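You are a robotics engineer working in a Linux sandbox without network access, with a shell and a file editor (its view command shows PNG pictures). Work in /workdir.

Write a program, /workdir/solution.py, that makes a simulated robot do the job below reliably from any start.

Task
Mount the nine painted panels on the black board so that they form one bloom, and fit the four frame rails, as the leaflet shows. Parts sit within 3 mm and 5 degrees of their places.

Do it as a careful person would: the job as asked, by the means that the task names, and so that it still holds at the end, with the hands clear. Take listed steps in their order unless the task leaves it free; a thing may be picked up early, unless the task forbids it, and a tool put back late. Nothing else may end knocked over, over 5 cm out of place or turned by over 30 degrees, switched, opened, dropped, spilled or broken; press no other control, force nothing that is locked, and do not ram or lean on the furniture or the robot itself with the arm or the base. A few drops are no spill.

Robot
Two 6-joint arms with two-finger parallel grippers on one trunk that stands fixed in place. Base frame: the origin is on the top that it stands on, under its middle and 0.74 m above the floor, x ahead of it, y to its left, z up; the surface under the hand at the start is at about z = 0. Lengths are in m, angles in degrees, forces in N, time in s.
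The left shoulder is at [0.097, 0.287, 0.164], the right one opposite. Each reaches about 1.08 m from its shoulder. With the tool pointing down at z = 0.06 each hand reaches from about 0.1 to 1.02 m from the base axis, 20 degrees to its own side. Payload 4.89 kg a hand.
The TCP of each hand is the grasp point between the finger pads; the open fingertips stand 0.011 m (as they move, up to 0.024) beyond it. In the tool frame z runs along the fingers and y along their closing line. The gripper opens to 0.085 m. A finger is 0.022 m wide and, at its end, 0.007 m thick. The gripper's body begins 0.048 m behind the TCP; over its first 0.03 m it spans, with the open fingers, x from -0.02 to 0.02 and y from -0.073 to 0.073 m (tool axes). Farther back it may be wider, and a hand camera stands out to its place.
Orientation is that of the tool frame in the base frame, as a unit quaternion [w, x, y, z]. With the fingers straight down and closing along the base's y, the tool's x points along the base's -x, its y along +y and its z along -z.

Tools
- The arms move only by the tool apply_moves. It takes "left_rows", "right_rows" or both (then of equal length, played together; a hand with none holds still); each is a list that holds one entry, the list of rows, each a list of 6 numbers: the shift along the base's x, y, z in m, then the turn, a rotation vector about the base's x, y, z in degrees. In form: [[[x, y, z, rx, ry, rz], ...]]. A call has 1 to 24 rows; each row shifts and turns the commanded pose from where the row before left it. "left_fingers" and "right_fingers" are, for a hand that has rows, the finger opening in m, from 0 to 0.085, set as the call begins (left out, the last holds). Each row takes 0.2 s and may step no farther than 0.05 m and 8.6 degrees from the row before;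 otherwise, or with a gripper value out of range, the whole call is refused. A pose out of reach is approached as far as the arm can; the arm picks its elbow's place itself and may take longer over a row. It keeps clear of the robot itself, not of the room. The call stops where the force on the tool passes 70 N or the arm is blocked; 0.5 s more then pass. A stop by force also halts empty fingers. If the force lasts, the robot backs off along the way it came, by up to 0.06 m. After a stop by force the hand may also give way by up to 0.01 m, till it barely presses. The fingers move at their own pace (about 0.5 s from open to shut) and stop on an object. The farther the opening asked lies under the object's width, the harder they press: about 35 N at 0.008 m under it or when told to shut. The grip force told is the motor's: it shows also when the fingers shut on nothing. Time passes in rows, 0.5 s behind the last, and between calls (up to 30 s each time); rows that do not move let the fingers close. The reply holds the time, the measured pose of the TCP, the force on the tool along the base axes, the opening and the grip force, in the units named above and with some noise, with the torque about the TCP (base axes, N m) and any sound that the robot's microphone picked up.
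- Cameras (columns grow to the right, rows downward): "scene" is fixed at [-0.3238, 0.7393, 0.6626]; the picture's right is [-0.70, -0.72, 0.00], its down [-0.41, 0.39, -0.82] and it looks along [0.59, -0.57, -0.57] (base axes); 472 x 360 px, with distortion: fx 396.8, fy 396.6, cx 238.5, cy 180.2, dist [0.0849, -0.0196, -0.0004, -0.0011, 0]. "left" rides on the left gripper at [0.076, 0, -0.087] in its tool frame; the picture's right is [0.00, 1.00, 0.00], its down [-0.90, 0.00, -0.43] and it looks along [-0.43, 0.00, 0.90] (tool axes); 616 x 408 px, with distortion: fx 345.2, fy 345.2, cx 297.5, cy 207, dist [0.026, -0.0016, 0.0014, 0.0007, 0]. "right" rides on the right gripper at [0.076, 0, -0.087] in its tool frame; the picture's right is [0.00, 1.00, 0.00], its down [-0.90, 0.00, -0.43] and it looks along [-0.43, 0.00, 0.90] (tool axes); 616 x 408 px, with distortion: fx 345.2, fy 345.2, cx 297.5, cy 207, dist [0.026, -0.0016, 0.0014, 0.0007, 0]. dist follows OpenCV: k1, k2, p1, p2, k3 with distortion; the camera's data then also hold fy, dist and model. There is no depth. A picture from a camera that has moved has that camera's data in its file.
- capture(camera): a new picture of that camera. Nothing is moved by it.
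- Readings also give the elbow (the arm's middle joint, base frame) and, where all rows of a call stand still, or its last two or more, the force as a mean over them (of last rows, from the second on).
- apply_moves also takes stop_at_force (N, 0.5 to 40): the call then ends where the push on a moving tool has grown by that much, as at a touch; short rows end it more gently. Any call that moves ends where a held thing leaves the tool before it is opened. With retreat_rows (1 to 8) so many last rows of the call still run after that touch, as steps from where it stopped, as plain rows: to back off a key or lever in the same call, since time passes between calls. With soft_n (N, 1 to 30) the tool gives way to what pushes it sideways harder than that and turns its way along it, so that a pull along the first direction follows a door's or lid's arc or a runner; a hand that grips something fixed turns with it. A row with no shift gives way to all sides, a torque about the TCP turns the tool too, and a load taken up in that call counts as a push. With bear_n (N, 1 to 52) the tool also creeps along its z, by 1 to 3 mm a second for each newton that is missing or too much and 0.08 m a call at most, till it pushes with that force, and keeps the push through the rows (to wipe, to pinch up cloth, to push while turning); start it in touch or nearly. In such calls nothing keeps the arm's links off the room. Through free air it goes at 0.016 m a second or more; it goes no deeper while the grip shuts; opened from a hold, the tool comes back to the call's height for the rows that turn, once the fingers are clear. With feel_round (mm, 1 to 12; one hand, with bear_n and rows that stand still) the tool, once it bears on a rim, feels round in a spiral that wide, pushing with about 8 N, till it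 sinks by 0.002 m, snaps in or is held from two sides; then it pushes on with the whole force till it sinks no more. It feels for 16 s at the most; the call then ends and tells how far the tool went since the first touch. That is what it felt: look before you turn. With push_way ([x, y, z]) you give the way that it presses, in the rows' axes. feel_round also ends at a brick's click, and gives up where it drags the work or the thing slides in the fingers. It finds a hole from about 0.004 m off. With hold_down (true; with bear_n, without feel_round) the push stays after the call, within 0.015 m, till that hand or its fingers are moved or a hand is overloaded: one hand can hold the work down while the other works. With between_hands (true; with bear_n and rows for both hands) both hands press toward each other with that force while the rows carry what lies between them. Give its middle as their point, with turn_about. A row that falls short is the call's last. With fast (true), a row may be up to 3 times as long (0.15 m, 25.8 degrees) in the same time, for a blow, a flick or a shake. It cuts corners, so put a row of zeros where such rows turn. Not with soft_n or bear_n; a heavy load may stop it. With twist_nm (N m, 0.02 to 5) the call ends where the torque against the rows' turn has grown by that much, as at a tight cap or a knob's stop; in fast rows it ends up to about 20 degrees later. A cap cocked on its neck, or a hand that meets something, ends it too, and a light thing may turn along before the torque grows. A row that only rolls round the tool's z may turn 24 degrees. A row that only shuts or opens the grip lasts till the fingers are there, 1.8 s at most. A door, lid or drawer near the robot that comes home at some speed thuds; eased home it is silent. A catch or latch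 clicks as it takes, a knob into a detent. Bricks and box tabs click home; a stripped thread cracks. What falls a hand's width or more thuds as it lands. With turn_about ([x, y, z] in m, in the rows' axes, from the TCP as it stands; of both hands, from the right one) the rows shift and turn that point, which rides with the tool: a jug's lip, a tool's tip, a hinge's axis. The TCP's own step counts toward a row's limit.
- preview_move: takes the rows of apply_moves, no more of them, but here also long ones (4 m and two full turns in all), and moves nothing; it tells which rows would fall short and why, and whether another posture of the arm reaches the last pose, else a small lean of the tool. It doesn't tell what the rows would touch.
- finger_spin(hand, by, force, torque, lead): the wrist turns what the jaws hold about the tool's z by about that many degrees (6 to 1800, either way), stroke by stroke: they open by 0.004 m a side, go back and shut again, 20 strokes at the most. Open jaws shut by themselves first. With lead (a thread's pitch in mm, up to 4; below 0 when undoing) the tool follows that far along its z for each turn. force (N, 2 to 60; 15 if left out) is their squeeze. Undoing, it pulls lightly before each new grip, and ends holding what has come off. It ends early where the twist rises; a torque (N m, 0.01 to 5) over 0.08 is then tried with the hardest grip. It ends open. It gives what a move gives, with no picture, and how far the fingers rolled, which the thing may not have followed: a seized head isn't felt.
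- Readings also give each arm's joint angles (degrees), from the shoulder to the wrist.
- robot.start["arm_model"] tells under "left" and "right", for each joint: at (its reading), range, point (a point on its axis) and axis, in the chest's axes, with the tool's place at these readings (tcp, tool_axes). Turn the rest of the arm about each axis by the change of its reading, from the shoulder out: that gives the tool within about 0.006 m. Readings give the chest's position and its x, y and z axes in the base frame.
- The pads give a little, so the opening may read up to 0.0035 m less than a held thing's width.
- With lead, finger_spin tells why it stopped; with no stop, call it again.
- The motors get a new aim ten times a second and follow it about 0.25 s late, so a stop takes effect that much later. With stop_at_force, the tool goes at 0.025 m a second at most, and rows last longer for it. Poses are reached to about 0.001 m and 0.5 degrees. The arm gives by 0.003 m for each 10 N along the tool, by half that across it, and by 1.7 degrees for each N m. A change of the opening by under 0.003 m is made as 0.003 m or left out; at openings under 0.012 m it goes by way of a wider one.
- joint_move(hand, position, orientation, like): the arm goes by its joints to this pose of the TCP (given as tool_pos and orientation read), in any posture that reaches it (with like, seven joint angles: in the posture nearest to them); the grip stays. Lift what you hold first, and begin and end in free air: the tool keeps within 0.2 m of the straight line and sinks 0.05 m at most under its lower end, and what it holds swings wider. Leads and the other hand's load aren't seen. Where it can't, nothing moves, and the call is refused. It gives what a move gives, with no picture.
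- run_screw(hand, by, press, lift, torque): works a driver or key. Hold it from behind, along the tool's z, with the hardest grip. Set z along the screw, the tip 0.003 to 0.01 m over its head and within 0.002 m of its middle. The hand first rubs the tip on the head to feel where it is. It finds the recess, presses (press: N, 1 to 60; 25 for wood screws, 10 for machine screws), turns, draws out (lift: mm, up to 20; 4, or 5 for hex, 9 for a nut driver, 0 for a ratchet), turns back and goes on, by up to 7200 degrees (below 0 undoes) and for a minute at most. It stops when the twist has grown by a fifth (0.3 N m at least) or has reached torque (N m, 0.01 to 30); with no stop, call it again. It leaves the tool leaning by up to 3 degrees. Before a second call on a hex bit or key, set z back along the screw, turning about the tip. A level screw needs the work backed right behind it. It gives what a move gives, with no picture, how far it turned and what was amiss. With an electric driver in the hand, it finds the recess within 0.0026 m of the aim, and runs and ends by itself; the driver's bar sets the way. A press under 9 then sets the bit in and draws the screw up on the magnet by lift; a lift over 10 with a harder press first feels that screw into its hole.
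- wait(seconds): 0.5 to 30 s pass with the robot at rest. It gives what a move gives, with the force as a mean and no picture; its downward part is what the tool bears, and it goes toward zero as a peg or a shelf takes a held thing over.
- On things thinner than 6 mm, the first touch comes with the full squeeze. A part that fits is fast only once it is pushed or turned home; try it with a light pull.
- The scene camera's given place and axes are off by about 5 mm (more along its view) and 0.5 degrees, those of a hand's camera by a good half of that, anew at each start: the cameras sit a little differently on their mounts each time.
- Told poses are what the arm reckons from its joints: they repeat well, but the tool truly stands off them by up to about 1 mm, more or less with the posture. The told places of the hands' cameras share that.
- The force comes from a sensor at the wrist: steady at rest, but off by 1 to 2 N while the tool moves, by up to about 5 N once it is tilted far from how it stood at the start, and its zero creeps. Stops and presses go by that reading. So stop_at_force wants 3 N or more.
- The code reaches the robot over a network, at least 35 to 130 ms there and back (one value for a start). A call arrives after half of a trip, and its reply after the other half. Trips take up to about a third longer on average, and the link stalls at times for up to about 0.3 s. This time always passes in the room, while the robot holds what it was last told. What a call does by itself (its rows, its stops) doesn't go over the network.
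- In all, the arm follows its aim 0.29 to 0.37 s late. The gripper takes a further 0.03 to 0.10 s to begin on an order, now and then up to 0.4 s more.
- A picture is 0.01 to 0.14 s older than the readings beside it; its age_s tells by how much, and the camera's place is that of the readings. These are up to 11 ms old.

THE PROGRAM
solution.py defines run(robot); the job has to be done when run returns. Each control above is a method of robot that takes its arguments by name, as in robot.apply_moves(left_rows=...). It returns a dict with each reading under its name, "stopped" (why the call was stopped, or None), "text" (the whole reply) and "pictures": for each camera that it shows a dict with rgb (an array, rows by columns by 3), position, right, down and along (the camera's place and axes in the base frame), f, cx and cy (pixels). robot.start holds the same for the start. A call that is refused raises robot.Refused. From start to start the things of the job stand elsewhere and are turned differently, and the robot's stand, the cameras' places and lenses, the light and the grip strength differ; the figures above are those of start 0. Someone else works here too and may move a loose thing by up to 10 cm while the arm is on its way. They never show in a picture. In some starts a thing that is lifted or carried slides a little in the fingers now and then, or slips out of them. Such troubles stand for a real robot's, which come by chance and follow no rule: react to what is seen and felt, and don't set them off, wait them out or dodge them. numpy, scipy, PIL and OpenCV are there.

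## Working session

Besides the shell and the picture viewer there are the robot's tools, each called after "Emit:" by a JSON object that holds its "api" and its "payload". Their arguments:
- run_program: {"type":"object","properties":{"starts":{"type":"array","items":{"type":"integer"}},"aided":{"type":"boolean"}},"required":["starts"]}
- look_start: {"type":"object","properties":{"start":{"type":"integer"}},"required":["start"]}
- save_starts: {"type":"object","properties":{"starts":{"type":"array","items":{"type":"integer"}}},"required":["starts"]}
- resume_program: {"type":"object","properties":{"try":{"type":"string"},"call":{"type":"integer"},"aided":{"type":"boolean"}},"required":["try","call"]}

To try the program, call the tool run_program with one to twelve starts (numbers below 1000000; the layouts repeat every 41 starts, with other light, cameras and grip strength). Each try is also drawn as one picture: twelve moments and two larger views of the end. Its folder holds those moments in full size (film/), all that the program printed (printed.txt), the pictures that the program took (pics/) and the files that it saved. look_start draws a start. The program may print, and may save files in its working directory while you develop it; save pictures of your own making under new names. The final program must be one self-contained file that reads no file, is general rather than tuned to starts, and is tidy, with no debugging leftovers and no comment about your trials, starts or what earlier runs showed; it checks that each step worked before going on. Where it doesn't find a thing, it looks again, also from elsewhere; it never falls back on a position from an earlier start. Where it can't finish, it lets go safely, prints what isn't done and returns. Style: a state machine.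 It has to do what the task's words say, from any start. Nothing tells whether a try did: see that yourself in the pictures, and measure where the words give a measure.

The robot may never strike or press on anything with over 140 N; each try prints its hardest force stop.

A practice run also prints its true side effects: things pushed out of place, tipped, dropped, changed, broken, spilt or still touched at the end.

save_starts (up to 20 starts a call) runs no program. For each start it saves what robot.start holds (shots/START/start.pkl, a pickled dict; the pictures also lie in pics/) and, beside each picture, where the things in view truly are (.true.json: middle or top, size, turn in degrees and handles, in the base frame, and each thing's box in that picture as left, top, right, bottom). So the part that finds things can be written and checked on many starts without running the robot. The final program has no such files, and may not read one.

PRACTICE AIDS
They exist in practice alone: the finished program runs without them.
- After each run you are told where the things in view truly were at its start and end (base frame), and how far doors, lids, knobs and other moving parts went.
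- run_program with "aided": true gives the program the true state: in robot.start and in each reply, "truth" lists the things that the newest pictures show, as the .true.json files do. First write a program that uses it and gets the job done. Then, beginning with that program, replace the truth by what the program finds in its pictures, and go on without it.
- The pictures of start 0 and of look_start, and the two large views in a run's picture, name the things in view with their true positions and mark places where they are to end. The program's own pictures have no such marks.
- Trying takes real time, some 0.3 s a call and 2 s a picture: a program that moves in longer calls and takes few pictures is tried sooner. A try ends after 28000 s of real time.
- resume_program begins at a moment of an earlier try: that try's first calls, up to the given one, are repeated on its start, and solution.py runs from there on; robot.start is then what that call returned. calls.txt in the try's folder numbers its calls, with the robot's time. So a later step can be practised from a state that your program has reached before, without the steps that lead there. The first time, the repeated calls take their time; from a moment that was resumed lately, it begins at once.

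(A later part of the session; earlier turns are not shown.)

```bash
cd /workdir; cat src/e_scene.py
```

```text
# ---------------------------------------------------------------- what lies where

TALLEST, LEAFLET_BERTH = LEAFLET_HEIGHT + 0.01, 0.014
TABLE, UNSEEN = Solid.box((-1, 2), (-2, 2), (-0.1, 0)), Solid.box((-1, 2), (-2, 2), (0, TALLEST))
# From the board's middle: the wall behind the table, and the space of the neighbouring kit's leaflet.
WALL, NEIGHBOUR = Solid.box((0.44, 1), (-2, 2), (0, 2)), Solid.box((0.2, 1), (-2, -0.46), (0, TALLEST))
TABLE_PLACES = grid(spread(-0.06, 0.8, 0.006), spread(-0.7, 1.15, 0.006), (0,))
QUARTERS = pose(turn=np.outer((0, 90, 180, 270), UP))
PANELS, SHORT_RAILS, LONG_RAILS = range(3)      # the leaflet's steps
BOARD_PLAY = np.array([0.0015, 0.0015, 0, 0, 0, 0.7])
BEYOND_DOUBT, FOUND, FOUND_IN_GLARE, STILL_THERE, IN_HAND = 0.86, 0.68, 0.6, 0.58, 0.3      # scores of a match
UPRIGHT_ODDS, CERTAIN = 40, 150         # of edge evidence


@dataclass(eq=False)
class Seat:
    """A part's place, in the board frame."""
    name: str
    model: Model
    places: list            # more than one where the part fits either way round
    entry: float            # how far above its seat the part meets its block or pins
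    step: int               # of the leaflet
    rank: int = 0           # within a step, seats of a lower rank are best filled first
    outward: np.ndarray = None      # for a rail: the side on which it leaves the other rails most room
    part: "Thing" = None
    tries: int = 0


@dataclass(eq=False)
class Thing:
    model: Model
    frame: np.ndarray = None            # where it was last seen
    missing: bool = True
    detail: float = 0.0                 # pixels a metre in the picture that placed it
    tumbled: bool = False               # it may lie at any height and tilt, and on any face
    evidence: dict = field(default_factory=dict)        # for a rail: how well the pictures bear out each model

    def solids(self):
        return [] if self.frame is None else [solid.at(self.frame) for solid in self.model.solids]

    def points(self, frame=None):
        return apply(self.frame if frame is None else frame, self.model.edge_points)

    def frame_as(self, model):
        return shifted(self.frame, (model.half[2] - self.model.half[2]) * UP)

    def note(self, frame, view):
        self.frame, self.missing, self.detail = frame, False, view.pixels_per_metre(frame[:3, 3])


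def kit_seats():
    """The seats in the leaflet's order. Corners go first and the middle last, to leave room for the fingers."""
    panels, short_rail, long_rail = kit_models()
    seats = []
    for (row, column), model in panels.items():
        place = pose((ROWS[row][0], COLUMNS[column][0], BOARD_TOP + PANEL_HEIGHT / 2))
        seats.append(Seat(model.name, model, [place], BLOCK_TOP - BOARD_TOP, PANELS, (row == 1) + (column == 1)))
    height = BOARD_TOP + RAIL_HEIGHT / 2
    for name, side in (("left", 1), ("right", -1)):
        places = [flat_pose(0, side * PINS[1], height, yaw) for yaw in (0, 180)]
        seats.append(Seat(f"{name} short rail", short_rail, places, RAIL_HEIGHT, SHORT_RAILS, outward=side * Y_AXIS))
    for name, side in (("far", 1), ("near", -1)):
        places = [flat_pose(side * PINS[0], 0, height, yaw) for yaw in (90, -90)]
        seats.append(Seat(f"{name} long rail", long_rail, places, RAIL_HEIGHT / 2, LONG_RAILS, outward=side * X_AXIS))
    return seats


def leeway_for(model, shift, lift=0.0):
    """Leeway that lets the ends of a model move about as far as its middle."""
    swing = np.degrees(np.array([lift, lift, 0.8 * shift]) / np.r_[model.half[1::-1], norm(model.half[:2])])
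    return np.r_[shift, shift, lift, np.minimum(swing, 12)]


def is_raised(model, frame):
    return frame[2, 3] > model.half[2] + 0.001 or tilt_of(frame) > 0.5


class Scene:
    """The board, the parts and the things in the way, as the pictures have shown them."""

    def __init__(self, arms):
        self.bases = [arm.base for arm in arms] + [POST_SOLID]
        self.seats = kit_seats()
        self.parts = [Thing(seat.model) for seat in self.seats]
        self.board, self.leaflet, self.clock = Thing(board_model()), Thing(leaflet_model()), Thing(clock_model())
        self.held = None
        self.board_score = 0.0

    def loose(self):
        mounted = [seat.part for seat in self.seats]
        return [part for part in self.parts if part not in mounted and part is not self.held]

    def missing(self):
        return [part for part in self.loose() if part.missing]

    def rail_kinds(self):
        return [seat.model for seat in self.seats if seat.part is None and seat.step != PANELS]

    def guises(self, part):
        """The models that may show a part: a rail may be of either kind, and what has tumbled may be tipped."""
        kinds = [part.model.kind] if part.model.patterned else dict.fromkeys(self.rail_kinds())
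        return [model for kind in kinds for model in [kind] + kind.tipped * part.tumbled]

    def solids(self, *left_out):
        things = [self.board, self.leaflet, self.clock] + self.parts
        return [solid for thing in things if thing not in left_out for solid in thing.solids()]

    def surroundings(self, *left_out):
        """The solids but the leaflet, and the room. Till the leaflet is found, it may stand anywhere."""
        room = [TABLE, UNSEEN] if self.leaflet.missing else [TABLE]
        if not self.board.missing:
            room += [solid.at(pose(self.board.frame[:3, 3])) for solid in (WALL, NEIGHBOUR)]
        return self.solids(self.held, self.leaflet, *left_out) + self.bases + room

    def round_leaflet(self, berth):
        return [solid.grown(berth) for solid in self.leaflet.solids()]

    def obstacles(self, *left_out):
        return self.surroundings(*left_out) + self.round_leaflet(LEAFLET_BERTH)

    def set_board(self, frame):
        self.board.frame, self.board_score = frame, 1.0
        for seat in self.seats:
            if seat.part is not None:
                seat.part.frame = frame @ seat.places[0]

    def place_board(self, view):
        """Measures where the board has slid to in its cleats, on its own edges and those of the parts on it."""
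        things = [self.board] + [seat.part for seat in self.seats if seat.part is not None]
        usual, steps = view.arm.board, np.zeros(6)
        for reach in (4.0, 2.0):
            self.set_board(nudged(usual, steps))
            measured = [(inverse(self.board.frame) @ thing.frame,
                         measure_edges(view, thing.model, thing.frame, reach, self.solids(thing)))
                        for thing in things]
            misfit = lambda s: np.concatenate([edge_misfit(view, view.frame, nudged(usual, s) @ place, edges)
                                               for place, edges in measured])
            steps = solve_robustly(misfit, np.array([0.001, 0.001, 0.0005, 0, 0, 0.3]))
        self.set_board(nudged(usual, np.clip(steps, -BOARD_PLAY, BOARD_PLAY)))

    def observe(self, view):
        """Brings the scene up to date with a picture."""
        if self.board_score < BEYOND_DOUBT:
            self.find_board(view)
        if self.board.missing:
            return
        ahead, aside, _ = (TABLE_PLACES - self.board.frame[:3, 3]).T
        if self.leaflet.missing:
            behind = TABLE_PLACES[(ahead > 0.2) & (np.abs(aside) < 0.3)]
            self.find_fixture(view, self.leaflet, behind[::2], np.arange(-30.0, 31, 3))
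        if self.clock.missing:
            beside = TABLE_PLACES[np.abs(aside) > 0.2]
            in_picture = np.abs(view.project(beside) - view.lens[:2, 2]) < view.lens[:2, 2]
            self.find_fixture(view, self.clock, beside[in_picture.all(1)])
        if not self.clock.missing:
            view.cover(self.clock.solids()[0])
        for part in self.loose():
            if not part.missing:
                self.follow(view, part)
        self.find_parts(view)

    def find_parts(self, view):
        """Looks for the missing parts: upright, then tipped, then for panels whose paint a glint dims."""
        wanted = self.missing()
        upright = self.candidates(view, [model.kind for part in wanted for model in self.guises(part)])
        self.accept(view, upright, FOUND)
        if any(not part.missing and not part.model.patterned for part in wanted):
            self.accept(view, self.candidates(view, self.rail_kinds()), FOUND)      # a rail close beside another
        self.accept(view, self.candidates(view, [model for part in wanted for model in part.model.kind.tipped]), FOUND)
        self.accept(view, [(frame, score, model) for frame, score, model in upright if model.patterned], FOUND_IN_GLARE)

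    def find_board(self, view):
        """Keeps the best fit so far. The blocks look much alike a quarter turn on, so all four turns are tried."""
        board, found = self.board, Thing(self.board.model)
        self.find_fixture(view, found, self.likely_places(view, board.model, 0.004, 150))
        for frame, turn in itertools.product([thing.frame for thing in (board, found) if not thing.missing], QUARTERS):
            frame, score = refine(view, board.model, frame @ turn, leeway_for(board.model, 0.005))
            if score > max(FOUND, self.board_score):
                board.note(frame, view)
                self.board_score = score

    def likely_places(self, view, model, blur, count, floor=0.0, explained=()):
        """Places for the origin of a model where the picture has the colour of its middle."""
        radii = np.where(model.skin_normals[:, 2] > 0.5, norm(model.skin_points[:, :2]), np.inf)
        middle = radii < max(0.014, radii.min() + 0.004)
        height = model.skin_points[middle, 2].mean()
        rest = 0 if model is self.board.model else model.half[2]
        tops, eye = TABLE_PLACES + (floor + rest + height) * UP, view.frame[:3, 3]
        if floor > 0:
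            tops = tops[(np.abs(tops - self.board.frame[:3, 3])[:, :2] < BOARD_HALF + 0.02).all(1)]
        tops = tops[(norm(tops - eye) < 0.65) & view.sees(tops, self.leaflet.solids())]
        for solid in explained:
            tops = tops[~solid.hides(eye + (tops - eye) * eye[2] / (eye[2] - tops[:, 2:]), eye, 0.001)]
        if not len(tops):
            return tops
        seen = sample(view.layer("colour", blur * view.pixels_per_metre(tops.mean(0))), view.project(tops))
        difference = norm((seen - model.skin_colours[-1, middle].mean(0)) * [0.4, 1, 1])
        return tops[np.argsort(difference)[:count]] - height * UP

    def find_fixture(self, view, thing, places, turns=None):
        """Notes the best fit, if it is good. The leaflet's front edge only places it if a corner shows too."""
        model, others = thing.model, self.solids(thing, self.board)
        fits = [refine(view, model, frame, leeway_for(model, 0.005), others)
                for frame in search(view, model, places, turns)]
        frame, score = max(fits, key=lambda fit: fit[1], default=(None, 0))
        if score > FOUND and thing is self.leaflet:
            front = apply(frame, model.edge_points[model.edge_points[:, 2] < 0.001])
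            shown = view.sees(front).mean()
            score = score if shown == 1 else with_ends(view, model, frame, score, others, max) * (shown > 0.75)
        if score > FOUND:
            thing.note(frame, view)

    def shown(self, view, part):
        """The share of a part's top that the picture must show."""
        return view.sees(apply(part.frame, part.model.skin_points), self.solids(part)).mean()

    def follow(self, view, part):
        """Checks that a part is still where it was, and places it better if this picture is closer."""
        detail = view.pixels_per_metre(part.frame[:3, 3])
        if detail < 600 or self.shown(view, part) < 0.65:
            return
        leeway = leeway_for(part.model, 0.003, 0.004 * is_raised(part.model, part.frame))
        frame, score = refine(view, part.model, part.frame, leeway, self.solids(part))
        if score < STILL_THERE:
            part.missing = detail > 0.6 * part.detail
        elif detail > 0.8 * part.detail:
            part.note(frame, view)
        if not part.missing and not part.model.patterned and np.ptp(sorted(part.evidence.values())[-2:]) < CERTAIN:
            self.weigh(view, part)

    def missing_as(self, model):
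        return [part for part in self.missing() if model in self.guises(part)]

    def candidates(self, view, models):
        """Searches the picture for missing parts in these guises: a pose, a score and the model of each fit."""
        wanted = self.missing()
        others = self.solids(*wanted)
        known_rails = [part for part in self.parts if not part.missing and not part.model.patterned]
        rails = [solid for part in known_rails for solid in part.solids()]
        fits = []
        for model in filter(self.missing_as, dict.fromkeys(models)):
            tumbled = any(part.tumbled for part in self.missing_as(model))
            guesses = [part.frame for part in wanted if part.model is model and part.frame is not None
                       and self.shown(view, part) > 0.65]
            for floor in (0, BLOCK_TOP, PIN_TOP)[:3 if tumbled else 1]:
                if model.patterned and not model.is_tipped:
                    guesses += search(view, model, self.likely_places(view, model, 0.008, 600, floor), None, 3, 0.85)
                else:
                    places = self.likely_places(view, model, 0.003, 600, floor, rails if floor == 0 else ())
                    guesses += search(view, model, places, None, 4 if model.is_tipped else 8, 0.85)
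            fits += [(*self.fit(view, model, frame, others, tumbled), model) for frame in guesses]
        return fits

    def accept(self, view, fits, least):
        """Places missing parts by the fits that score well enough; the best fit takes a place."""
        wanted, taken = self.missing(), [part.frame for part in self.parts if not part.missing]
        for frame, score, model in sorted(fits, key=lambda fit: -fit[1]):
            is_block = model.is_tipped and self.board_shows(view, model, frame)
            if score > least and self.is_vacant(model, frame, taken) and not is_block:
                taken.append(frame)
                shift = lambda part: 9 if part.frame is None else norm(part.frame[:3, 3] - frame[:3, 3])
                part = min(self.missing_as(model), key=shift, default=None)
                if part is not None:
                    part.model, part.evidence = model, {}
                    part.note(frame, view)
        for part in wanted:
            if not part.missing and not part.model.patterned:
                self.weigh(view, part)

    def weigh(self, view, rail):
        """Adds what a picture tells of a rail's kind and of the face that it lies on, and sorts the rails anew."""
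        others = self.solids(rail)
        for model in self.guises(rail):
            frame, _ = self.fit(view, model, rail.frame_as(model), others, rail.tumbled)
            evidence = edge_evidence(view, model, self.exact(view, model, frame, others), others)
            rail.evidence[model] = rail.evidence.get(model, 0) + evidence + UPRIGHT_ODDS * (not model.is_tipped)
        rails = [part for part in self.loose() if not part.model.patterned]

        def likeliest(part, kind):
            return max((part.evidence.get(model, 0), -index, model)
                       for index, model in enumerate(self.guises(part)) if model.kind is kind)

        sortings = [list(map(likeliest, rails, kinds)) for kinds in itertools.permutations(self.rail_kinds())]
        for part, (_, _, model) in zip(rails, max(sortings, key=lambda sorting: sum(each[0] for each in sorting))):
            part.frame, part.model = None if part.frame is None else part.frame_as(model), model

    def fit(self, view, model, frame, others, tumbled=False):
        """The best pose near a guess, and its score. A tumbled part is taken to lie flat if it can."""
        leeway = leeway_for(model, 0.004, 0.005 * tumbled)
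        if model.patterned:
            frame, score = refine(view, model, frame, leeway, others, least_shown=0.85, tries=100 + 100 * tumbled)
        else:
            frame, _ = refine(view, model, frame, leeway, others, blurs=(0.003, 0.0016))
            frame, score = refine(view, model, slide_along(view, model, frame, others, 0.85), leeway / 2, others, 0.85)
            score = with_ends(view, model, frame, score, others)
        if tumbled and score > 0.45:
            flat = laid_flat(view, model, frame)
            points = apply(flat, np.vstack([model.edge_points, model.edge_points * [1, 1, 0.55]]))
            gap = min((solid.distance(points).min() for solid in others), default=1)
            if gap > -0.002:
                score -= 0.04 if gap < 0.005 else 0.15          # a tilted part has to lean on something
                return max((frame, score), self.fit(view, model, flat, others), key=lambda fit: fit[1])
        return frame, score

    def fit_in_seat(self, view, part, seat_frame):
        """The pose and score of a part that ought to be in its seat; another pose has to fit clearly better."""
        model, others = part.model, self.solids(part)
        frame, score = refine(view, model, seat_frame, leeway_for(model, 0.001, 0.0004), others)
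        if not model.patterned:
            score = with_ends(view, model, frame, score, others)
        loose, loose_score = self.fit(view, model, seat_frame, others, tumbled=True)
        if loose_score > score + 0.03:
            return polish(view, model, loose, leeway_for(model, 0.002, 0.002), others), loose_score
        return polish(view, model, frame, leeway_for(model, 0.001, 0.0005), others), score

    def is_vacant(self, model, frame, taken):
        """Whether a part could lie there: not where another one does, nor inside the board or the leaflet."""
        inner = apply(frame, model.edge_points * [0.8, 0.6, 0.6])
        parts = [solid.grown(-0.004) for part in self.parts if not part.missing for solid in part.solids()]
        if any(solid.distance(inner).min() < 0 for solid in self.board.solids()[:1] + self.leaflet.solids() + parts):
            return False
        return all((np.abs(apply(inverse(frame), other[:3, 3])) > model.half * [1, 1, 1.3]).any() for other in taken)

    def board_shows(self, view, model, frame):
        """Whether the picture shows edges of the board that a part at this pose would hide."""
        board, cover = self.board, [solid.at(frame).grown(0.001) for solid in model.solids]
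        hidden = np.setdiff1d(*(unhidden(view, board.model, board.frame, solids)[1] for solids in ((), cover)))
        return edge_match(view, board.model, board.frame[None], 0.001, hidden)[0] > 0.6

    def exact(self, view, model, frame, others):
        leeway = leeway_for(model, 0.002, 0.003 * is_raised(model, frame)) + [0, 0, 0.0002, 0, 0, 0]
        return polish(view, model, frame, leeway, others)

    def confirm(self, view, part):
        """Places a part exactly; a panel is also tried in other turns, and on other faces if it has tumbled."""
        others = self.solids(part)
        guesses = [(part.model, part.frame)]
        if part.model.patterned:
            guesses = [(model, part.frame_as(model) @ turn) for model in self.guises(part) for turn in QUARTERS]
        fits = [(*self.fit(view, model, frame, others, part.tumbled), model) for model, frame in guesses]
        frame, score, model = max(fits, key=lambda fit: fit[1] + 0.03 * (fit[2] is part.model))
        if score > (STILL_THERE if model.patterned else FOUND):
            part.frame, part.model = frame, model
        part.frame = self.exact(view, part.model, part.frame, others)
```

```bash
cd /workdir; cat src/h_job.py | head -420
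```

```text
# ---------------------------------------------------------------- the state machine

SQUEEZE = 0.011                         # the fingers are told to shut this far under a part's width
TRIES_PER_SEAT, MISSES_PER_GRASP, PRESSES_PER_TRY, MOST_SETBACKS = 12, 3, 2, 40
SEATED_BESIDE, SEATED_ABOVE = 0.0025, 0.0022


def seat_error(model, frame, seat_frames):
    """How far a part's corners are, at the most, beside and above those of its seat."""
    corners = grid(*np.c_[-model.half, model.half])
    errors = [apply(frame, corners) - apply(seat_frame, corners) for seat_frame in seat_frames]
    error = min(errors, key=lambda error: norm(error).max())
    return norm(error[:, :2]).max(), error[:, 2].max()


class Job:
    """Each state is a method that does one step, checks it, and returns the next state."""

    def __init__(self, robot):
        arms = [Arm(name, robot.start) for name in ("left", "right")]
        self.robot = robot
        self.scene = Scene(arms)
        self.hands = Hands(robot, arms, self.scene)
        self.planner = Planner(self.hands, self.scene)
        self.seat = self.part = self.transfer = None
        self.first_grip = self.grip = None      # the held part's pose in the tool frame: as taken, and now
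        self.aim = None                         # the tool pose that has the held part at its goal
        self.watcher = None                     # the arm that stands over the seat, if any
        self.surveyed = False
        self.checked = []                       # the seats seen filled since a part was last touched
        self.misses = self.presses = self.setbacks = 0

    def run(self):
        state = self.rise
        while state is not None:
            try:
                state = state()
            except (Setback, self.robot.Refused) as trouble:
                print(f"{state.__name__}: {trouble}")
                self.setbacks += 1
                given_up = state == self.finish or self.setbacks > MOST_SETBACKS + 3
                state = None if given_up else self.let_go if state in (self.lift, self.recover) else self.recover
        undone = [seat.name for seat in self.scene.seats if seat.part is None]
        print("Not done: " + ", ".join(undone) if undone else "All panels and rails are seated.")

    # Finding things

    def rise(self):
        for arm in self.hands.arms:
            self.hands.move_straight(arm, at_height(arm.pose, max(arm.pose[2, 3], TALLEST + 0.05)), MAX_OPENING)
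        return self.find_board

    def find_board(self):
        """Looks along the table for the board, and for the leaflet that stands behind it."""
        scene = self.scene
        for y in (0.2, -0.05, 0.45, 0.7, -0.3) * 2:
            if scene.board_score < BEYOND_DOUBT:
                self.observe(np.array([0.3, y, 0]), 0.45)
            if FOUND < scene.board_score < BEYOND_DOUBT:
                self.observe(scene.board.frame[:3, 3], 0.4)
        if scene.board.missing:
            print("The board is nowhere to be seen.")
            return self.finish
        for side in (0, 0.12, -0.12) * 4:
            if scene.leaflet.missing:
                self.observe(scene.board.frame[:3, 3] + [0.18, side, 0], 0.47)
        if scene.leaflet.missing:
            print("The leaflet is nowhere to be seen, so the hands can't come down safely.")
            return self.finish
        return self.calibrate

    def calibrate(self):
        for arm in self.hands.arms[::-1]:
            if arm.board is None and self.setbacks < 4:
                for view in self.hands.calibrate(arm):
                    self.scene.observe(view)
        return self.survey

    def survey(self):
        """Looks past the rails for the clock face, and round the board till all parts are found."""
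        middle, self.surveyed = self.scene.board.frame[:3, 3], True
        for aside in (-0.37, -0.44, -0.37, -0.44):
            if self.scene.clock.missing:
                self.observe(middle + (0, aside, 0), 0.36)
        for offset in ((0, -0.3), (0, 0.3), (-0.2, 0.12), (0.17, 0.28), (-0.17, 0.38), (-0.16, -0.2), (0.13, -0.25)):
            if (offset[1] > 0) in [part.model.patterned for part in self.scene.loose() if part.missing]:
                self.observe(middle + (*offset, 0), 0.36)
        return self.choose

    def observe(self, target, distance):
        view = self.hands.look_at(target, distance)
        if view is not None:
            self.scene.observe(view)

    def seek(self):
        """Looks for a missing part: round where it was, then all round the board."""
        part, middle = self.part, self.scene.board.frame[:3, 3]
        places = middle + grid((0, -0.19, 0.17), (-0.38, -0.24, -0.08, 0.08, 0.26, 0.42), (0,))
        if part.frame is None:
            places = places[np.argsort(places[:, 1] * (-1 if part.model.patterned else 1), kind="stable")]
        else:
            last = part.frame[:3, 3] * [1, 1, 0]
            places = np.vstack([last, last, last + circle(0.08, 0, 4), places[np.argsort(norm(places - last))]])
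        for place in places:
            self.observe(place, 0.25 + part.model.half[0])
            if not part.missing:
                return self.choose
        self.seat.tries += 3
        part.tumbled = True
        raise Setback(f"{part.model.name} is nowhere to be seen")

    # Taking a part

    def seat_frames(self, seat):
        return [self.scene.board.frame @ place for place in seat.places]

    def choose(self):
        """Takes the next empty seat in the leaflet's order, and a part for it; one that has tumbled goes first."""
        empty = [seat for seat in self.scene.seats if seat.part is None]
        if not empty:
            return self.inspect
        pairs = [(seat, part) for seat in empty for part in self.scene.loose() if part.model.kind is seat.model]
        unseen = [(seat, part) for seat, part in pairs if part.frame is None and seat.tries == 0]
        due = [(seat, part) for seat, part in pairs if seat.step == empty[0].step and seat.tries < TRIES_PER_SEAT]
        if not due or self.setbacks > MOST_SETBACKS:
            return self.finish

        def urgency(pair):
            seat, part = pair
            distance = 9 if part.frame is None else norm(part.frame[:3, 3] - self.seat_frames(seat)[0][:3, 3])
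            return seat.tries // 3, not part.tumbled, seat.rank, distance

        self.seat, self.part = unseen[0] if unseen else min(due, key=urgency)   # what is unseen may lie in the way
        is_on_seat = self.presses < PRESSES_PER_TRY and self.part.frame is not None and not self.part.model.is_tipped
        is_on_seat = is_on_seat and seat_error(self.part.model, self.part.frame, self.seat_frames(self.seat))[0] < 0.004
        if self.part.missing and not is_on_seat:
            return self.seek
        self.seat.tries += 1
        return self.verify if is_on_seat else self.plan

    def plan(self):
        self.transfer = self.planner.plan(self.part, self.seat)
        if self.transfer is None:
            self.part.missing = True
            self.seat.tries += 2
            raise Setback(f"no way to take {self.part.model.name} to its seat")
        return self.approach

    def approach(self):
        """Brings the hand over the part and looks whether it is still there."""
        hands, transfer = self.hands, self.transfer
        arm, part, opening = transfer.arm, transfer.part, transfer.pick.opening
        if arm.board is not None:
            self.scene.set_board(arm.board)
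        planned, model = part.frame, part.model
        tools, hovers = self.planner.stops(transfer)
        hands.make_way(arm, hovers, opening)
        start, legs = arm.pose, []
        for tool, hover in zip(tools, hovers):
            legs += hands.route(arm, start, hover, hands.other(arm).pose, opening) or [hover[None]]
            if not hands.in_reach(arm, legs + [tool[None]]):
                self.planner.refused.append((arm, tool))
                return self.plan
            start = hover
        hands.travel(arm, hovers[0], opening)
        view = hands.look(arm)
        self.scene.observe(view)
        if not part.missing:
            self.scene.confirm(view, part)
        if part.missing or part.model is not model:
            return self.choose
        shift, turn = gap_between(planned, part.frame)
        pick = self.planner.pick(arm, part, transfer.grasp)
        if shift > 0.02 or turn > 12 or pick is None or pick.cost > transfer.pick.cost + 6:
            return self.choose
        transfer.pick = pick
        return self.grasp

    def grasp(self):
        hands, transfer = self.hands, self.transfer
        arm, part = transfer.arm, transfer.part
        tool = part.frame @ transfer.grasp.tool
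        above, near = shifted(tool, 0.045 * way_back(tool)), shifted(tool, 0.026 * way_back(tool))
        hands.follow(arm, [line(arm.pose, above), line(above, near)], transfer.pick.opening)
        if hands.feel_towards(arm, tool, 7, 0.006):
            raise Setback(f"the fingers met something on the way down to {part.model.name}")
        hands.set_fingers(arm, transfer.grasp.width - SQUEEZE)
        if not transfer.is_held():
            raise Setback(f"the fingers did not close on {part.model.name}")
        self.scene.held, self.misses, self.presses, self.checked, hands.viewed = part, 0, 0, [], []
        self.first_grip = self.grip = inverse(arm.pose) @ part.frame
        return self.lift

    def check_hold(self):
        if not self.transfer.is_held():
            raise Setback(f"{self.transfer.part.model.name} has left the fingers")

    def load(self):
        return apply(self.grip, self.transfer.part.model.edge_points)

    def raised(self, tool):
        """The tool pose straight above this one at which the held part is carried; a long one may droop."""
        height = CLOCK_HEIGHTS[1] + 0.008 + 0.17 * self.transfer.part.model.half[0]
        return shifted(tool, (height - apply(tool, self.load())[:, 2].min()) * UP)

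    def lift(self):
        arm, way_out = self.transfer.arm, self.transfer.pick.way_out
        if norm(way_out) > 0:
            self.hands.move_straight(arm, shifted(arm.pose, 0.0025 * UP))
            if self.hands.feel_towards(arm, shifted(arm.pose, way_out), 8):
                raise Setback("the part met something on its way out")
        self.hands.move_straight(arm, self.raised(arm.pose))
        self.check_hold()
        return self.carry

    # Setting it in

    def goal_frame(self):
        transfer = self.transfer
        return transfer.goal if transfer.seat is None else self.scene.board.frame @ transfer.goal

    def held_grasp(self):
        return Grasp(inverse(self.grip), self.transfer.grasp.width, 0)

    def carry(self):
        self.aim = self.goal_frame() @ inverse(self.grip)
        is_passed = self.transfer.then is not None
        self.hands.travel(self.transfer.arm, self.aim if is_passed else self.raised(self.aim), load=self.load())
        self.check_hold()
        return self.hand_over if is_passed else self.insert if self.transfer.part.model.is_tipped else self.align

    def hand_over(self):
        """The other hand takes the rail from the side, and the first lets go and withdraws."""
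        hands, giver, then = self.hands, self.transfer.arm, self.transfer.then
        frame, opening = giver.pose @ self.grip, then.grasp.width + 0.026
        tool = frame @ then.grasp.tool
        before = shifted(tool, 0.05 * way_back(tool))
        if not hands.go(then.arm, before, opening):
            raise Setback(f"no clear way for the {then.arm.name} arm")
        if not hands.feel_towards(then.arm, tool, 7, 0.006):
            hands.set_fingers(then.arm, then.grasp.width - SQUEEZE)
        if not then.is_held():
            hands.set_fingers(then.arm, opening)
            hands.move_straight(then.arm, before)
            hands.park(then.arm)
            raise Setback(f"the other hand did not get hold of {then.part.model.name}")
        hands.set_fingers(giver, self.transfer.grasp.width + 0.02)
        self.transfer, self.grip = then, inverse(then.arm.pose) @ frame
        hands.move_straight(giver, shifted(giver.pose, HOVER * way_back(giver.pose)))
        hands.park(giver)
        return self.carry

    def measure_grip(self):
        """Looks where the part now sits in the fingers, and returns the picture."""
        part = self.transfer.part
        view = self.hands.look(self.transfer.arm)
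        self.check_hold()
        grip, score = find_in_hand(view, part.model, self.first_grip, self.grip)
        if score < IN_HAND:
            raise Setback(f"what the hand holds doesn't look like {part.model.name}")
        self.grip, part.frame = grip, view.tool @ grip
        return view

    def align(self):
        """Measures the part in the hand, and the board, and brings the part just over its goal."""
        hands, transfer = self.hands, self.transfer
        arm, seat, before = transfer.arm, transfer.seat, self.grip
        view = self.measure_grip()
        slide, swing = gap_between(before, self.grip)
        has_moved = slide > 0.004 or swing > 5
        if seat is not None:
            self.scene.place_board(view)
        release = self.planner.release_at(arm, transfer.part, self.held_grasp(), self.goal_frame())
        self.aim = self.goal_frame() @ inverse(self.grip)
        if has_moved:
            self.misses += 1
            hands.move_straight(arm, self.raised(arm.pose))
        if seat is not None and seat.step == LONG_RAILS:
            self.aim = shifted(self.aim, rotate(self.scene.board.frame, 0.0005 * seat.outward))
        if np.isinf(self.planner.strain(arm, self.aim[None])[0]) and gap_between(self.first_grip, self.grip)[1] > 2:
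            raise Setback(f"{transfer.part.model.name} has swung too far in the fingers")
        hands.move_straight(arm, self.raised(self.aim))
        if has_moved and self.misses <= MISSES_PER_GRASP:
            return self.align
        transfer.release = EARLY_RELEASES[-1] if release is None else release
        hands.move_straight(arm, shifted(self.aim, (0.015 if transfer.part.model.patterned else 0.027) * UP))
        return self.insert

    def insert(self):
        """Lowers the part by feel. A rail that catches with one end swings in the fingers, and twists the hand."""
        arm, release = self.transfer.arm, self.transfer.release
        torque = arm.torque
        self.hands.feel_towards(arm, shifted(self.aim, (release or -0.0015) * UP), 10, 0.003)
        self.check_hold()
        if self.transfer.seat is None:
            return self.release
        is_twisted = norm(arm.torque - torque) > 0.11 and not self.transfer.part.model.patterned
        return self.work_in if self.stands_high() or is_twisted else self.check_entry

    def stands_high(self):
        return self.transfer.arm.pose[2, 3] - self.aim[2, 3] > self.transfer.release + 0.002

    def work_in(self):
        """Feels round with a part that has caught. The ends of a rail may go in one after the other."""
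        arm = self.transfer.arm
        for count in range(3):
            if count > 0:
                self.hands.play(arm, rows_along(arm.pose, line(arm.pose, at_height(self.aim, arm.pose[2, 3]))))
            self.hands.feel_round(arm)
            self.check_hold()
            if not self.stands_high() and (count > 0 or self.transfer.part.model.patterned):
                break
        return self.check_entry

    def check_entry(self):
        """Looks whether the part is far enough in to be let go."""
        arm, part, seat = self.transfer.arm, self.transfer.part, self.transfer.seat
        self.measure_grip()
        beside, above = seat_error(part.model, part.frame, [self.goal_frame()])
        if beside < 0.004 and above < seat.entry - 0.0018:
            return self.release
        self.misses += 1
        if self.misses > MISSES_PER_GRASP:
            raise Setback(f"{part.model.name} won't go in")
        self.hands.move_straight(arm, self.raised(arm.pose))
        return self.align

    def release(self):
        """Lets the part go; a short rail is first pushed outward against its pins, to leave the long ones room."""
        hands, transfer = self.hands, self.transfer
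        arm, part = transfer.arm, transfer.part
        if transfer.seat is not None and transfer.seat.step == SHORT_RAILS:
            push = rotate(self.scene.board.frame, 0.002 * transfer.seat.outward)
            hands.play(arm, rows_along(arm.pose, shifted(arm.pose, push)[None]))
        hands.set_fingers(arm, transfer.grasp.width + 2 * RELEASE_PLAY + 0.0005)
        part.tumbled, part.detail = part.model.is_tipped or transfer.seat is not None, 0
        part.model, part.frame = level_guise(part.model, self.goal_frame())
        part.evidence, self.scene.held = {part.model: 0}, None
        hands.move_straight(arm, shifted(arm.pose, 0.03 * UP))
        hands.move_straight(arm, shifted(arm.pose, (HOVER - 0.03) * UP), MAX_OPENING)
        if transfer.seat is None:
            return self.choose
        self.watcher = arm if part.model.patterned else None
        return self.verify

    def sits(self, view, part, seat):
        """Whether the picture shows the part in its seat. If it shows it elsewhere, that is noted."""
        if view.arm.board is not None:
            self.scene.place_board(view)
        frames = self.seat_frames(seat)
        nearest = min(frames, key=lambda frame: gap_between(frame, part.frame)[1])
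        frame, score = self.scene.fit_in_seat(view, part, nearest)
        beside, above = seat_error(part.model, frame, frames)
        if score > FOUND:
            part.note(frame, view)
        return score > STILL_THERE and beside < SEATED_BESIDE and above < SEATED_ABOVE

    def verify(self):
        """Looks whether the part sits in its seat, and again from elsewhere if it seems not to."""
        part, seat = self.part, self.seat
        frame, part.missing = self.seat_frames(seat)[0], True
        lengthwise = None if part.model.patterned else frame[:3, 0]
        for count in range(3):
            if self.watcher is None:
                view = self.hands.look_at(frame[:3, 3], 0.18 + part.model.half[0] / 2, lengthwise)
            else:
                view, self.watcher = self.hands.look(self.watcher), None
            if view is None:
                break
            if self.sits(view, part, seat):
                seat.part, part.tumbled, part.missing, self.presses = part, False, False, 0
                self.checked.append(seat)
                self.scene.observe(view)
                return self.choose
            if not part.missing and count > 0:
                break
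        print(f"{part.model.name} doesn't sit in its seat")
        part.tumbled = True
        self.presses += 1
        beside, above = seat_error(part.model, part.frame, self.seat_frames(seat))
        on_seat = not part.missing and beside < 0.004 and above < seat.entry + 0.003
        return self.press if on_seat and self.presses <= PRESSES_PER_TRY else self.choose

    def press(self):
        """Works a part that stands proud of its seat down with the shut fingertips."""
        hands, seat_frame = self.hands, self.seat_frames(self.seat)[0]
        choice = self.planner.press_for(self.part.model, seat_frame)
        if choice is None:
            return self.choose
        arm, tool = choice
        hands.travel(arm, shifted(tool, 0.05 * UP), 0.0)
        hands.move_straight(arm, shifted(tool, (self.seat.entry + 0.005) * UP))
        hands.feel_towards(arm, shifted(tool, -0.003 * UP), 5, 0.003)
        hands.feel_round(arm)
        hands.move_straight(arm, shifted(tool, HOVER * UP))
        self.checked = []
        return self.verify

    def inspect(self):
        """Looks over the finished work, and closer at what seems amiss. The short rails sit if the long ones do."""
        doubtful = [seat for seat in self.scene.seats if seat not in self.checked and seat.step != SHORT_RAILS]
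        for _ in range(2):
            places = [self.seat_frames(seat)[0][:3, 3] for seat in doubtful]
            view = self.hands.look_at(np.mean(places, 0), 0.3) if places else None
            if view is None:
                return self.finish
            self.checked += [seat for seat in doubtful if self.sits(view, seat.part, seat)]
            doubtful = [seat for seat in doubtful if seat not in self.checked]
        if not doubtful:
            return self.finish
        self.seat = doubtful[0]
        self.part, self.seat.part = self.seat.part, None
        return self.verify

    # After a setback

    def recover(self):
        """Takes a part that is still held to a free spot on the table."""
```

```bash
cd /workdir; sed -n 419,470p src/h_job.py; cat tools/tr.sh; cat tools/dev.py; grep -n "rail" runs/037_start700/trace.txt | head -5
```

```text
    def recover(self):
        """Takes a part that is still held to a free spot on the table."""
        transfer = self.transfer
        if self.scene.held is None or transfer.seat is None or not transfer.is_held():
            return self.let_go
        self.hands.move_straight(transfer.arm, self.raised(transfer.arm.pose))
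        spot = self.planner.spot_for(transfer.arm, transfer.part, self.held_grasp())
        if spot is not None:
            transfer.goal, transfer.seat = spot, None
            return self.carry
        spot = self.planner.spot_for(transfer.arm, transfer.part, transfer.grasp)
        if spot is not None:
            self.hands.travel(transfer.arm, self.raised(spot @ transfer.grasp.tool), load=self.load())
        return self.let_go

    def let_go(self):
        """Lowers what is held till it rests, opens the fingers, and gets the hands clear."""
        hands, part = self.hands, self.scene.held
        if part is not None:
            arm = self.transfer.arm
            if self.transfer.is_held():
                fingertips = apply(arm.pose, hand_balls(arm.opening)[0])[:, 2].min()
                hands.feel_towards(arm, shifted(arm.pose, (0.006 - fingertips) * UP), 12, 0.003)
            part.frame, part.tumbled, self.scene.held = arm.pose @ self.grip, True, None
        if self.transfer is not None:
            arm = self.transfer.arm
            self.transfer.part.missing = self.transfer.part in self.scene.loose()
            if arm.opening < self.transfer.grasp.width + 2 * RELEASE_PLAY:
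                hands.set_fingers(arm, self.transfer.grasp.width + 2 * RELEASE_PLAY + 0.0005)
        for arm in hands.arms:
            if arm.pose[2, 3] < HOVER + 0.02:
                hands.move_straight(arm, at_height(arm.pose, HOVER + 0.03))
        self.transfer = self.watcher = None
        return self.choose if self.surveyed else self.find_board

    def finish(self):
        for arm in self.hands.arms:
            if arm.pose[2, 3] < 0.2:
                self.hands.park(arm)
        return None


def run(robot):
    Job(robot).run()
#!/bin/bash
# compact trace: tools/tr.sh run [from] [to]
awk -v a=${2:-0} -v b=${3:-99999} '{n=$1+0; if ($0 ~ /^ *[0-9]+ +[0-9]+s/) cur=n; if (cur>=a && cur<=b) print}' runs/$1*/trace.txt | sed -e 's/  */ /g' -e 's/\[ /[/g' -e 's/ \]/]/g' -e 's/ cpu 0\.[0-9]//' | grep -v 'choose>plan' | cut -c1-${W:-170}


# ================= dev wrapper
import pickle, time as _time, traceback, functools
np.set_printoptions(precision=3, suppress=True, linewidth=170)
def mm(v): return np.round(np.asarray(v) * 1000, 1)
import builtins as _b
_out = []
def print(*a, **k): _out.append(' '.join(map(str, a)))
class Rec:
    def __init__(s, robot):
        s._r = robot; s.Refused = robot.Refused; s.start = robot.start; s.log = []; s.n = 0; s.truth = None; s.t = 0
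    def __getattr__(s, name):
        def call(**kw):
            s.n += 1
            if s.n > 1500: raise KeyboardInterrupt
            r = getattr(s._r, name)(**kw)
            e = {k: v for k, v in r.items() if k != 'pictures'}
            if r.get('pictures'):
                e['pictures'] = {c: {k: (cv2.imencode('.png', np.asarray(v))[1] if k == 'rgb' else v) for k, v in p.items()} for c, p in r['pictures'].items()}
            if name == 'capture': s.truth = r.get('truth')
            s.t = r.get('time', s.t)
            s.log.append((name, kw, e))
            if name == 'preview_move' and 'every row is in reach' not in r['text']: print('   PREVIEW', s.n, r['text'][:260])
            if r.get('stopped') and 'changed by as much' not in r['stopped'] and 'it sank' not in r['stopped']: print('   STOP', s.n, r['stopped'][:160])
            return r
        return call
def _true(job, part, frame):
    if not job.robot.truth: return ''
    kind = 'painted panel' if part.model.patterned else part.model.name.replace(' rail', ' frame rail')
    ts = [t for t in job.robot.truth if t['name'] == kind and (not part.model.patterned or np.allclose(t['size'][1::-1], 2 * part.model.kind.half[:2], atol=6e-4))]
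    if not ts: return 'notruth'
    t = min(ts, key=lambda t: norm(t['centre'] - frame[:3, 3])); R = part.model.turn_range
    return f"err {((frame[:3,3]-t['centre'])*1000).round(1)} {(yaw_of(frame)-t['yaw']-(90 if part.model.patterned else 0)+R/2)%R-R/2:.1f} tilt {tilt_of(frame):.1f}/{t['tilt']}"
def _nm(m): return m.name + ('' if m is m.kind else f' TIPPED{m.kind.tipped.index(m)}')
def _trace(name):
    f = getattr(Job, name)
    @functools.wraps(f)
    def g(s):
        n0, c0 = s.robot.n, _time.process_time(); g0 = s.grip
        nxt = f(s); T = s.transfer; info = ''
        if name in ('find_board', 'calibrate', 'survey', 'seek'):
            info = 'missing ' + ','.join(t.model.name for t in [s.scene.board, s.scene.leaflet, s.scene.clock] + s.scene.parts if t.missing)
        if name == 'seek' and not s.part.missing: info += f' | {_nm(s.part.model)} {s.part.frame[:3,3]} yaw {yaw_of(s.part.frame):.0f} ' + _true(s, s.part, s.part.frame)
        if name in ('survey', 'seek'): info += ' | ' + ' '.join(p.model.name[0] + str([round(x) for x in p.evidence.values()]) for p in s.scene.loose() if not p.model.patterned)
        if name == 'find_board' and s.robot.truth and not s.scene.leaflet.missing: info += ' leaflet ' + str([mm(s.scene.leaflet.frame[:2,3] - t['centre'][:2]) for t in s.robot.truth if t['name'] == 'framing leaflet'])
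        if name == 'calibrate': info += ''.join(f"\n      {a.name} {(inverse(CAMERA_MOUNT)@a.mount)[:3,3]*1000} {turn_between(np.eye(4),inverse(CAMERA_MOUNT)@a.mount)} " + ('none' if a.board is None else f"{a.board[:3,3]*1000} {turn_between(np.eye(4),a.board)}") for a in s.hands.arms)
        if name == 'choose' and s.seat: info = f"{s.seat.name} try {s.seat.tries}"
        if name == 'plan': info = f"{T.arm.name} {_nm(T.part.model)} at {T.part.frame[:3,3]} w {T.grasp.width:.3f} tilt {np.degrees(np.arccos(-T.grasp.tool[2,2])):.0f} cost {T.grasp.cost:.1f} open {T.pick.opening:.3f} out {norm(T.pick.way_out):.3f} rel {T.release} {'SEAT' if T.seat else 'RELAY '+str(T.goal[:3,3])}"
        if name == 'approach': info = _true(s, T.part, T.part.frame)
        if name == 'verify': info = s.seat.name + ' ' + _true(s, s.part, s.part.frame) + ' ' + getattr(s, 'dbg', '')
        if name in ('insert', 'work_in'): info = f'dz {mm(T.arm.pose[2,3]-s.aim[2,3])} calls {s.robot.n-n0} F {T.arm.force}'
        if name == 'grasp': info = f"w {T.arm.opening:.4f} F {T.arm.force}"
        if name in ('align', 'check_entry') and g0 is not None:
            info = (f"B {mm(s.scene.board.frame[:2,3]-T.arm.board[:2,3])} {yaw_of(s.scene.board.frame)-yaw_of(T.arm.board):.2f} " if name == 'align' and T.arm.board is not None else '') + f"slid {mm(s.grip[:3,3]-g0[:3,3])} {turn_between(g0,s.grip).round(1)} rel {T.release} " + (getattr(s, 'dbg', '') + ' ' + _true(s, T.part, s._held) if name == 'check_entry' else _true(s, T.part, s._held))
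        s.dbg = ''
        if name not in ('lift', 'carry', 'release', 'rise') or nxt == s.recover: print(f"{n0:4d} {s.robot.t:5.0f}s cpu{_time.process_time()-c0:4.1f} {name}>{nxt and nxt.__name__} {info}")
        return nxt
    setattr(Job, name, g)
for _n in [n for n, f in vars(Job).items() if callable(f) and f.__code__.co_argcount == 1 and n not in ('run', 'goal_frame', 'holds', 'load', 'check_hold', 'held_grasp', 'measure_grip', 'stands_high')]: _trace(_n)
_se = seat_error
def seat_error(part, frame, seats):
    r = _se(part, frame, seats); d = inverse(_job.scene.board.frame); _job.dbg = f"| off {mm((d@frame)[:3,3]-(d@seats[0])[:3,3])} {turn_between(seats[0],frame).round(1)} max {r[0]*1000:.1f} {r[1]*1000:.1f}"
    return r
_fh = find_in_hand
def find_in_hand(view, *a):
    r = _fh(view, *a); _job._held = view.tool @ r[0]
    return r
def run(robot):
    global _job
    if 'left' not in (robot.start.get('pictures') or {}) or 'right' not in robot.start['pictures']:
        robot.start['pictures'] = {c: robot.capture(camera=c)['pictures'][c] for c in ('left', 'right')}
    rec = Rec(robot); _job = Job(rec)
    try: _job.run()
    except (Exception, KeyboardInterrupt): print(traceback.format_exc()); _b.print(traceback.format_exc()[-600:])
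    open('trace.txt', 'w').write('\n'.join(_out) + '\n')
    _b.print(rec.n, 'calls', rec.t, 's; misses', sum('check_entry>align' in l for l in _out), 'presses', sum('press>' in l for l in _out), '|', ' / '.join(l[:90] for l in _out if not l.startswith(' ') and not l[:1].isdigit())[:700])
    st = dict(robot.start)
    pickle.dump((st, rec.log), open('log.pkl', 'wb'))
1:   2    18s cpu 9.6 find_board>calibrate missing clock face,panel 4,short rail,long rail,long rail leaflet [array([-0.9, -5.4])]
2:  10   111s cpu29.0 calibrate>survey missing clock face,panel 4,short rail,long rail
90: 327   480s cpu 0.0 choose>plan right short rail try 1
91: 327   480s cpu 0.5 plan>approach right short rail at [ 0.251 -0.073  0.011] w 0.018 tilt 0 cost 1.4 open 0.040 out 0.000 rel 0.0055 SEAT
97: 352   520s cpu 0.8 verify>choose right short rail err [ 0.1  0.2 -0.6] 0.0 tilt 0.4/0 | off [-0.3 -0.2 -0.6] [ 0.4 -0.2  0.1] max 0.5 -0.3
```

```bash
cd /workdir; W=210 bash tools/tr.sh 037_start700 115 249
```

```text
 115 206s align>insert B [-0.4 0.2] 0.12 slid [-1. -0. 1.] [0.1 0.6 0.] rel 0.0 err [0.1 0.6 -1.1] 0.2 tilt 0.4/0
 119 208s insert>check_entry dz -0.9 calls 1 F [2.5 0.1 1.3]
 120 209s check_entry>release slid [0.1 -0. 0.1] [-0. -1.6 -0.1] rel 0.0 | off [-0.3 0.1 -1.] [-0.2 -1.6 0.1] max 0.6 -0.4 err [1. 0.4 -1.] 0.3 tilt 1.7/1
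 125 215s verify>choose panel 9 err [-0.5 0.5 -0.2] 0.4 tilt 0.5/0 | off [-0.6 0.5 -0.2] [0.1 -0.5 0.3] max 0.9 -0.1
 127 215s plan>approach left panel 3 at [0.16 0.228 0.009] w 0.043 tilt 10 cost 1.0 open 0.065 out 0.000 rel 0.0 SEAT
 127 230s approach>grasp err [0.3 -0.1 -0.2] 0.9 tilt 0.0/0
 136 236s grasp>lift w 0.0429 F [-0.4 0.2 0.2]
 142 245s align>align B [-0.6 0.2] -0.11 slid [-0.8 0.6 4.] [0.1 -0. -0.2] rel 0.0 err [-0.1 -0. -1.2] 0.1 tilt 0.2/0
 146 249s align>insert B [-0.3 0.4] -0.20 slid [-0.1 -0. 0.2] [0.1 -0.2 -0.] rel 0.0 err [0.2 -0.2 -1.4] 0.0 tilt 0.4/0
 150 251s insert>check_entry dz -1.6 calls 1 F [0.2 0.1 1.6]
 151 252s check_entry>release slid [0.1 -0. -0.3] [0.2 -0.9 -0.1] rel 0.0 | off [-0. 0.1 -1.4] [-1.2 0.2 -0.1] max 0.3 -0.8 err [1.1 0.1 -1.4] -0.3 tilt 1.2/0
 156 259s verify>choose panel 3 err [0.8 0.7 -0.1] -0.3 tilt 0.3/0 | off [-0.3 0.6 -0.1] [-0.3 0.1 -0.3] max 0.9 0.1
 158 259s plan>approach left panel 1 at [0.377 0.554 0.009] w 0.043 tilt 0 cost 0.0 open 0.065 out 0.000 rel 0.0 SEAT
 158 265s approach>grasp err [0.8 -0. -0.3] 0.3 tilt 0.0/0
 164 270s grasp>lift w 0.0432 F [0.5 -0.3 0.2]
 STOP 170 stopped in row 7 (left hand): the held thing left the tool; the commanded pose is now the measured one
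carry: the left arm did not get through: stopped in row 7 (left hand): the held thing left the tool; the commanded pose is now the measured one
 170 274s recover>let_go 
 170 277s let_go>choose 
 172 277s choose>seek panel 1 try 1
 172 280s cpu 1.0 seek>choose missing | panel 1 [0.387 0.506 0.009] yaw -119 err [-0.1 -0.2 0.] 0.6 tilt 0.0/0 | s[792, 620] l[450, 654] l[417, 449] s[518, 385]
 176 280s plan>approach left panel 1 at [0.387 0.506 0.009] w 0.043 tilt 0 cost 0.0 open 0.065 out 0.000 rel 0.0 SEAT
 176 285s cpu 3.4 approach>grasp err [-0.1 0.4 -0.2] 0.6 tilt 0.0/0
 182 294s grasp>lift w 0.0432 F [0.1 -0.5 0.7]
 189 306s align>insert B [-0.8 0.] 0.05 slid [-0.9 0.2 1.3] [-0. -0.4 -0.] rel 0.0 err [-0.6 1.1 -1.7] -0.2 tilt 0.1/0
 193 308s insert>check_entry dz -1.7 calls 1 F [0. -0.9 0.2]
 194 309s check_entry>release slid [0.2 -0. -0.4] [-0.1 -0.5 -0.] rel 0.0 | off [0.7 0. -1.3] [0.6 0.2 0.2] max 0.8 -1.0 err [0.3 0.9 -1.3] 0.3 tilt 0.6/0
 199 315s verify>choose panel 1 err [0.3 0.1 -0.3] 0.3 tilt 0.4/0 | off [0.4 -0.4 -0.3] [0.2 -0.3 0.3] max 0.7 -0.1
 201 315s plan>approach left panel 4 at [0.342 0.377 0.009] w 0.038 tilt 0 cost 0.0 open 0.060 out 0.000 rel 0.0 SEAT
 201 322s approach>grasp err [-0.2 0. -0.3] -0.1 tilt 0.0/0
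 207 327s grasp>lift w 0.0380 F [0. -1. -0.3]
 213 336s align>insert B [-0.5 0.1] 0.21 slid [-0.1 0.6 1.] [0.1 0.3 0.] rel 0.0 err [0.7 -0. -1.6] -0.0 tilt 0.2/0
 217 338s insert>check_entry dz -1.0 calls 1 F [-0.3 0.1 2.]
 218 339s check_entry>release slid [0. -0. 0.1] [0.1 -1. 0.] rel 0.0 | off [-0.1 -0.3 -1.1] [-0.2 -0.9 0.1] max 0.5 -0.6 err [0.1 0.5 -1.1] 0.4 tilt 0.9/1
 223 345s verify>choose panel 4 err [-0.1 -0.5 -0.4] -0.4 tilt 0.2/0 | off [-0.3 0.1 -0.4] [0.1 0.1 0.5] max 0.6 -0.4
 225 345s plan>approach left panel 6 at [0.414 0.255 0.009] w 0.048 tilt 0 cost 0.0 open 0.070 out 0.000 rel 0.0 SEAT
 225 352s approach>grasp err [0.6 -0.2 -0.4] 0.1 tilt 0.0/0
 231 358s grasp>lift w 0.0481 F [-0.9 -0.2 -0.2]
 238 371s align>insert B [-0.8 0.4] 0.14 slid [-0.2 0.7 0.5] [0.1 0.2 0.] rel 0.0 err [0.7 0.7 -0.7] -0.3 tilt 0.1/0
 242 373s insert>check_entry dz -0.9 calls 1 F [-0.4 -0.7 0.6]
 243 374s check_entry>release slid [0. -0. 0.1] [0.2 -0.8 -0.] rel 0.0 | off [0.9 -0. -0.9] [-0.2 -0.7 0.1] max 1.0 -0.5 err [0.3 0.1 -0.9] 0.3 tilt 0.8/0
 248 380s verify>choose panel 6 err [0. 0.1 -0.4] 0.2 tilt 0.5/0 | off [0.6 -0. -0.4] [-0.3 -0.4 0.] max 0.7 -0.0
```

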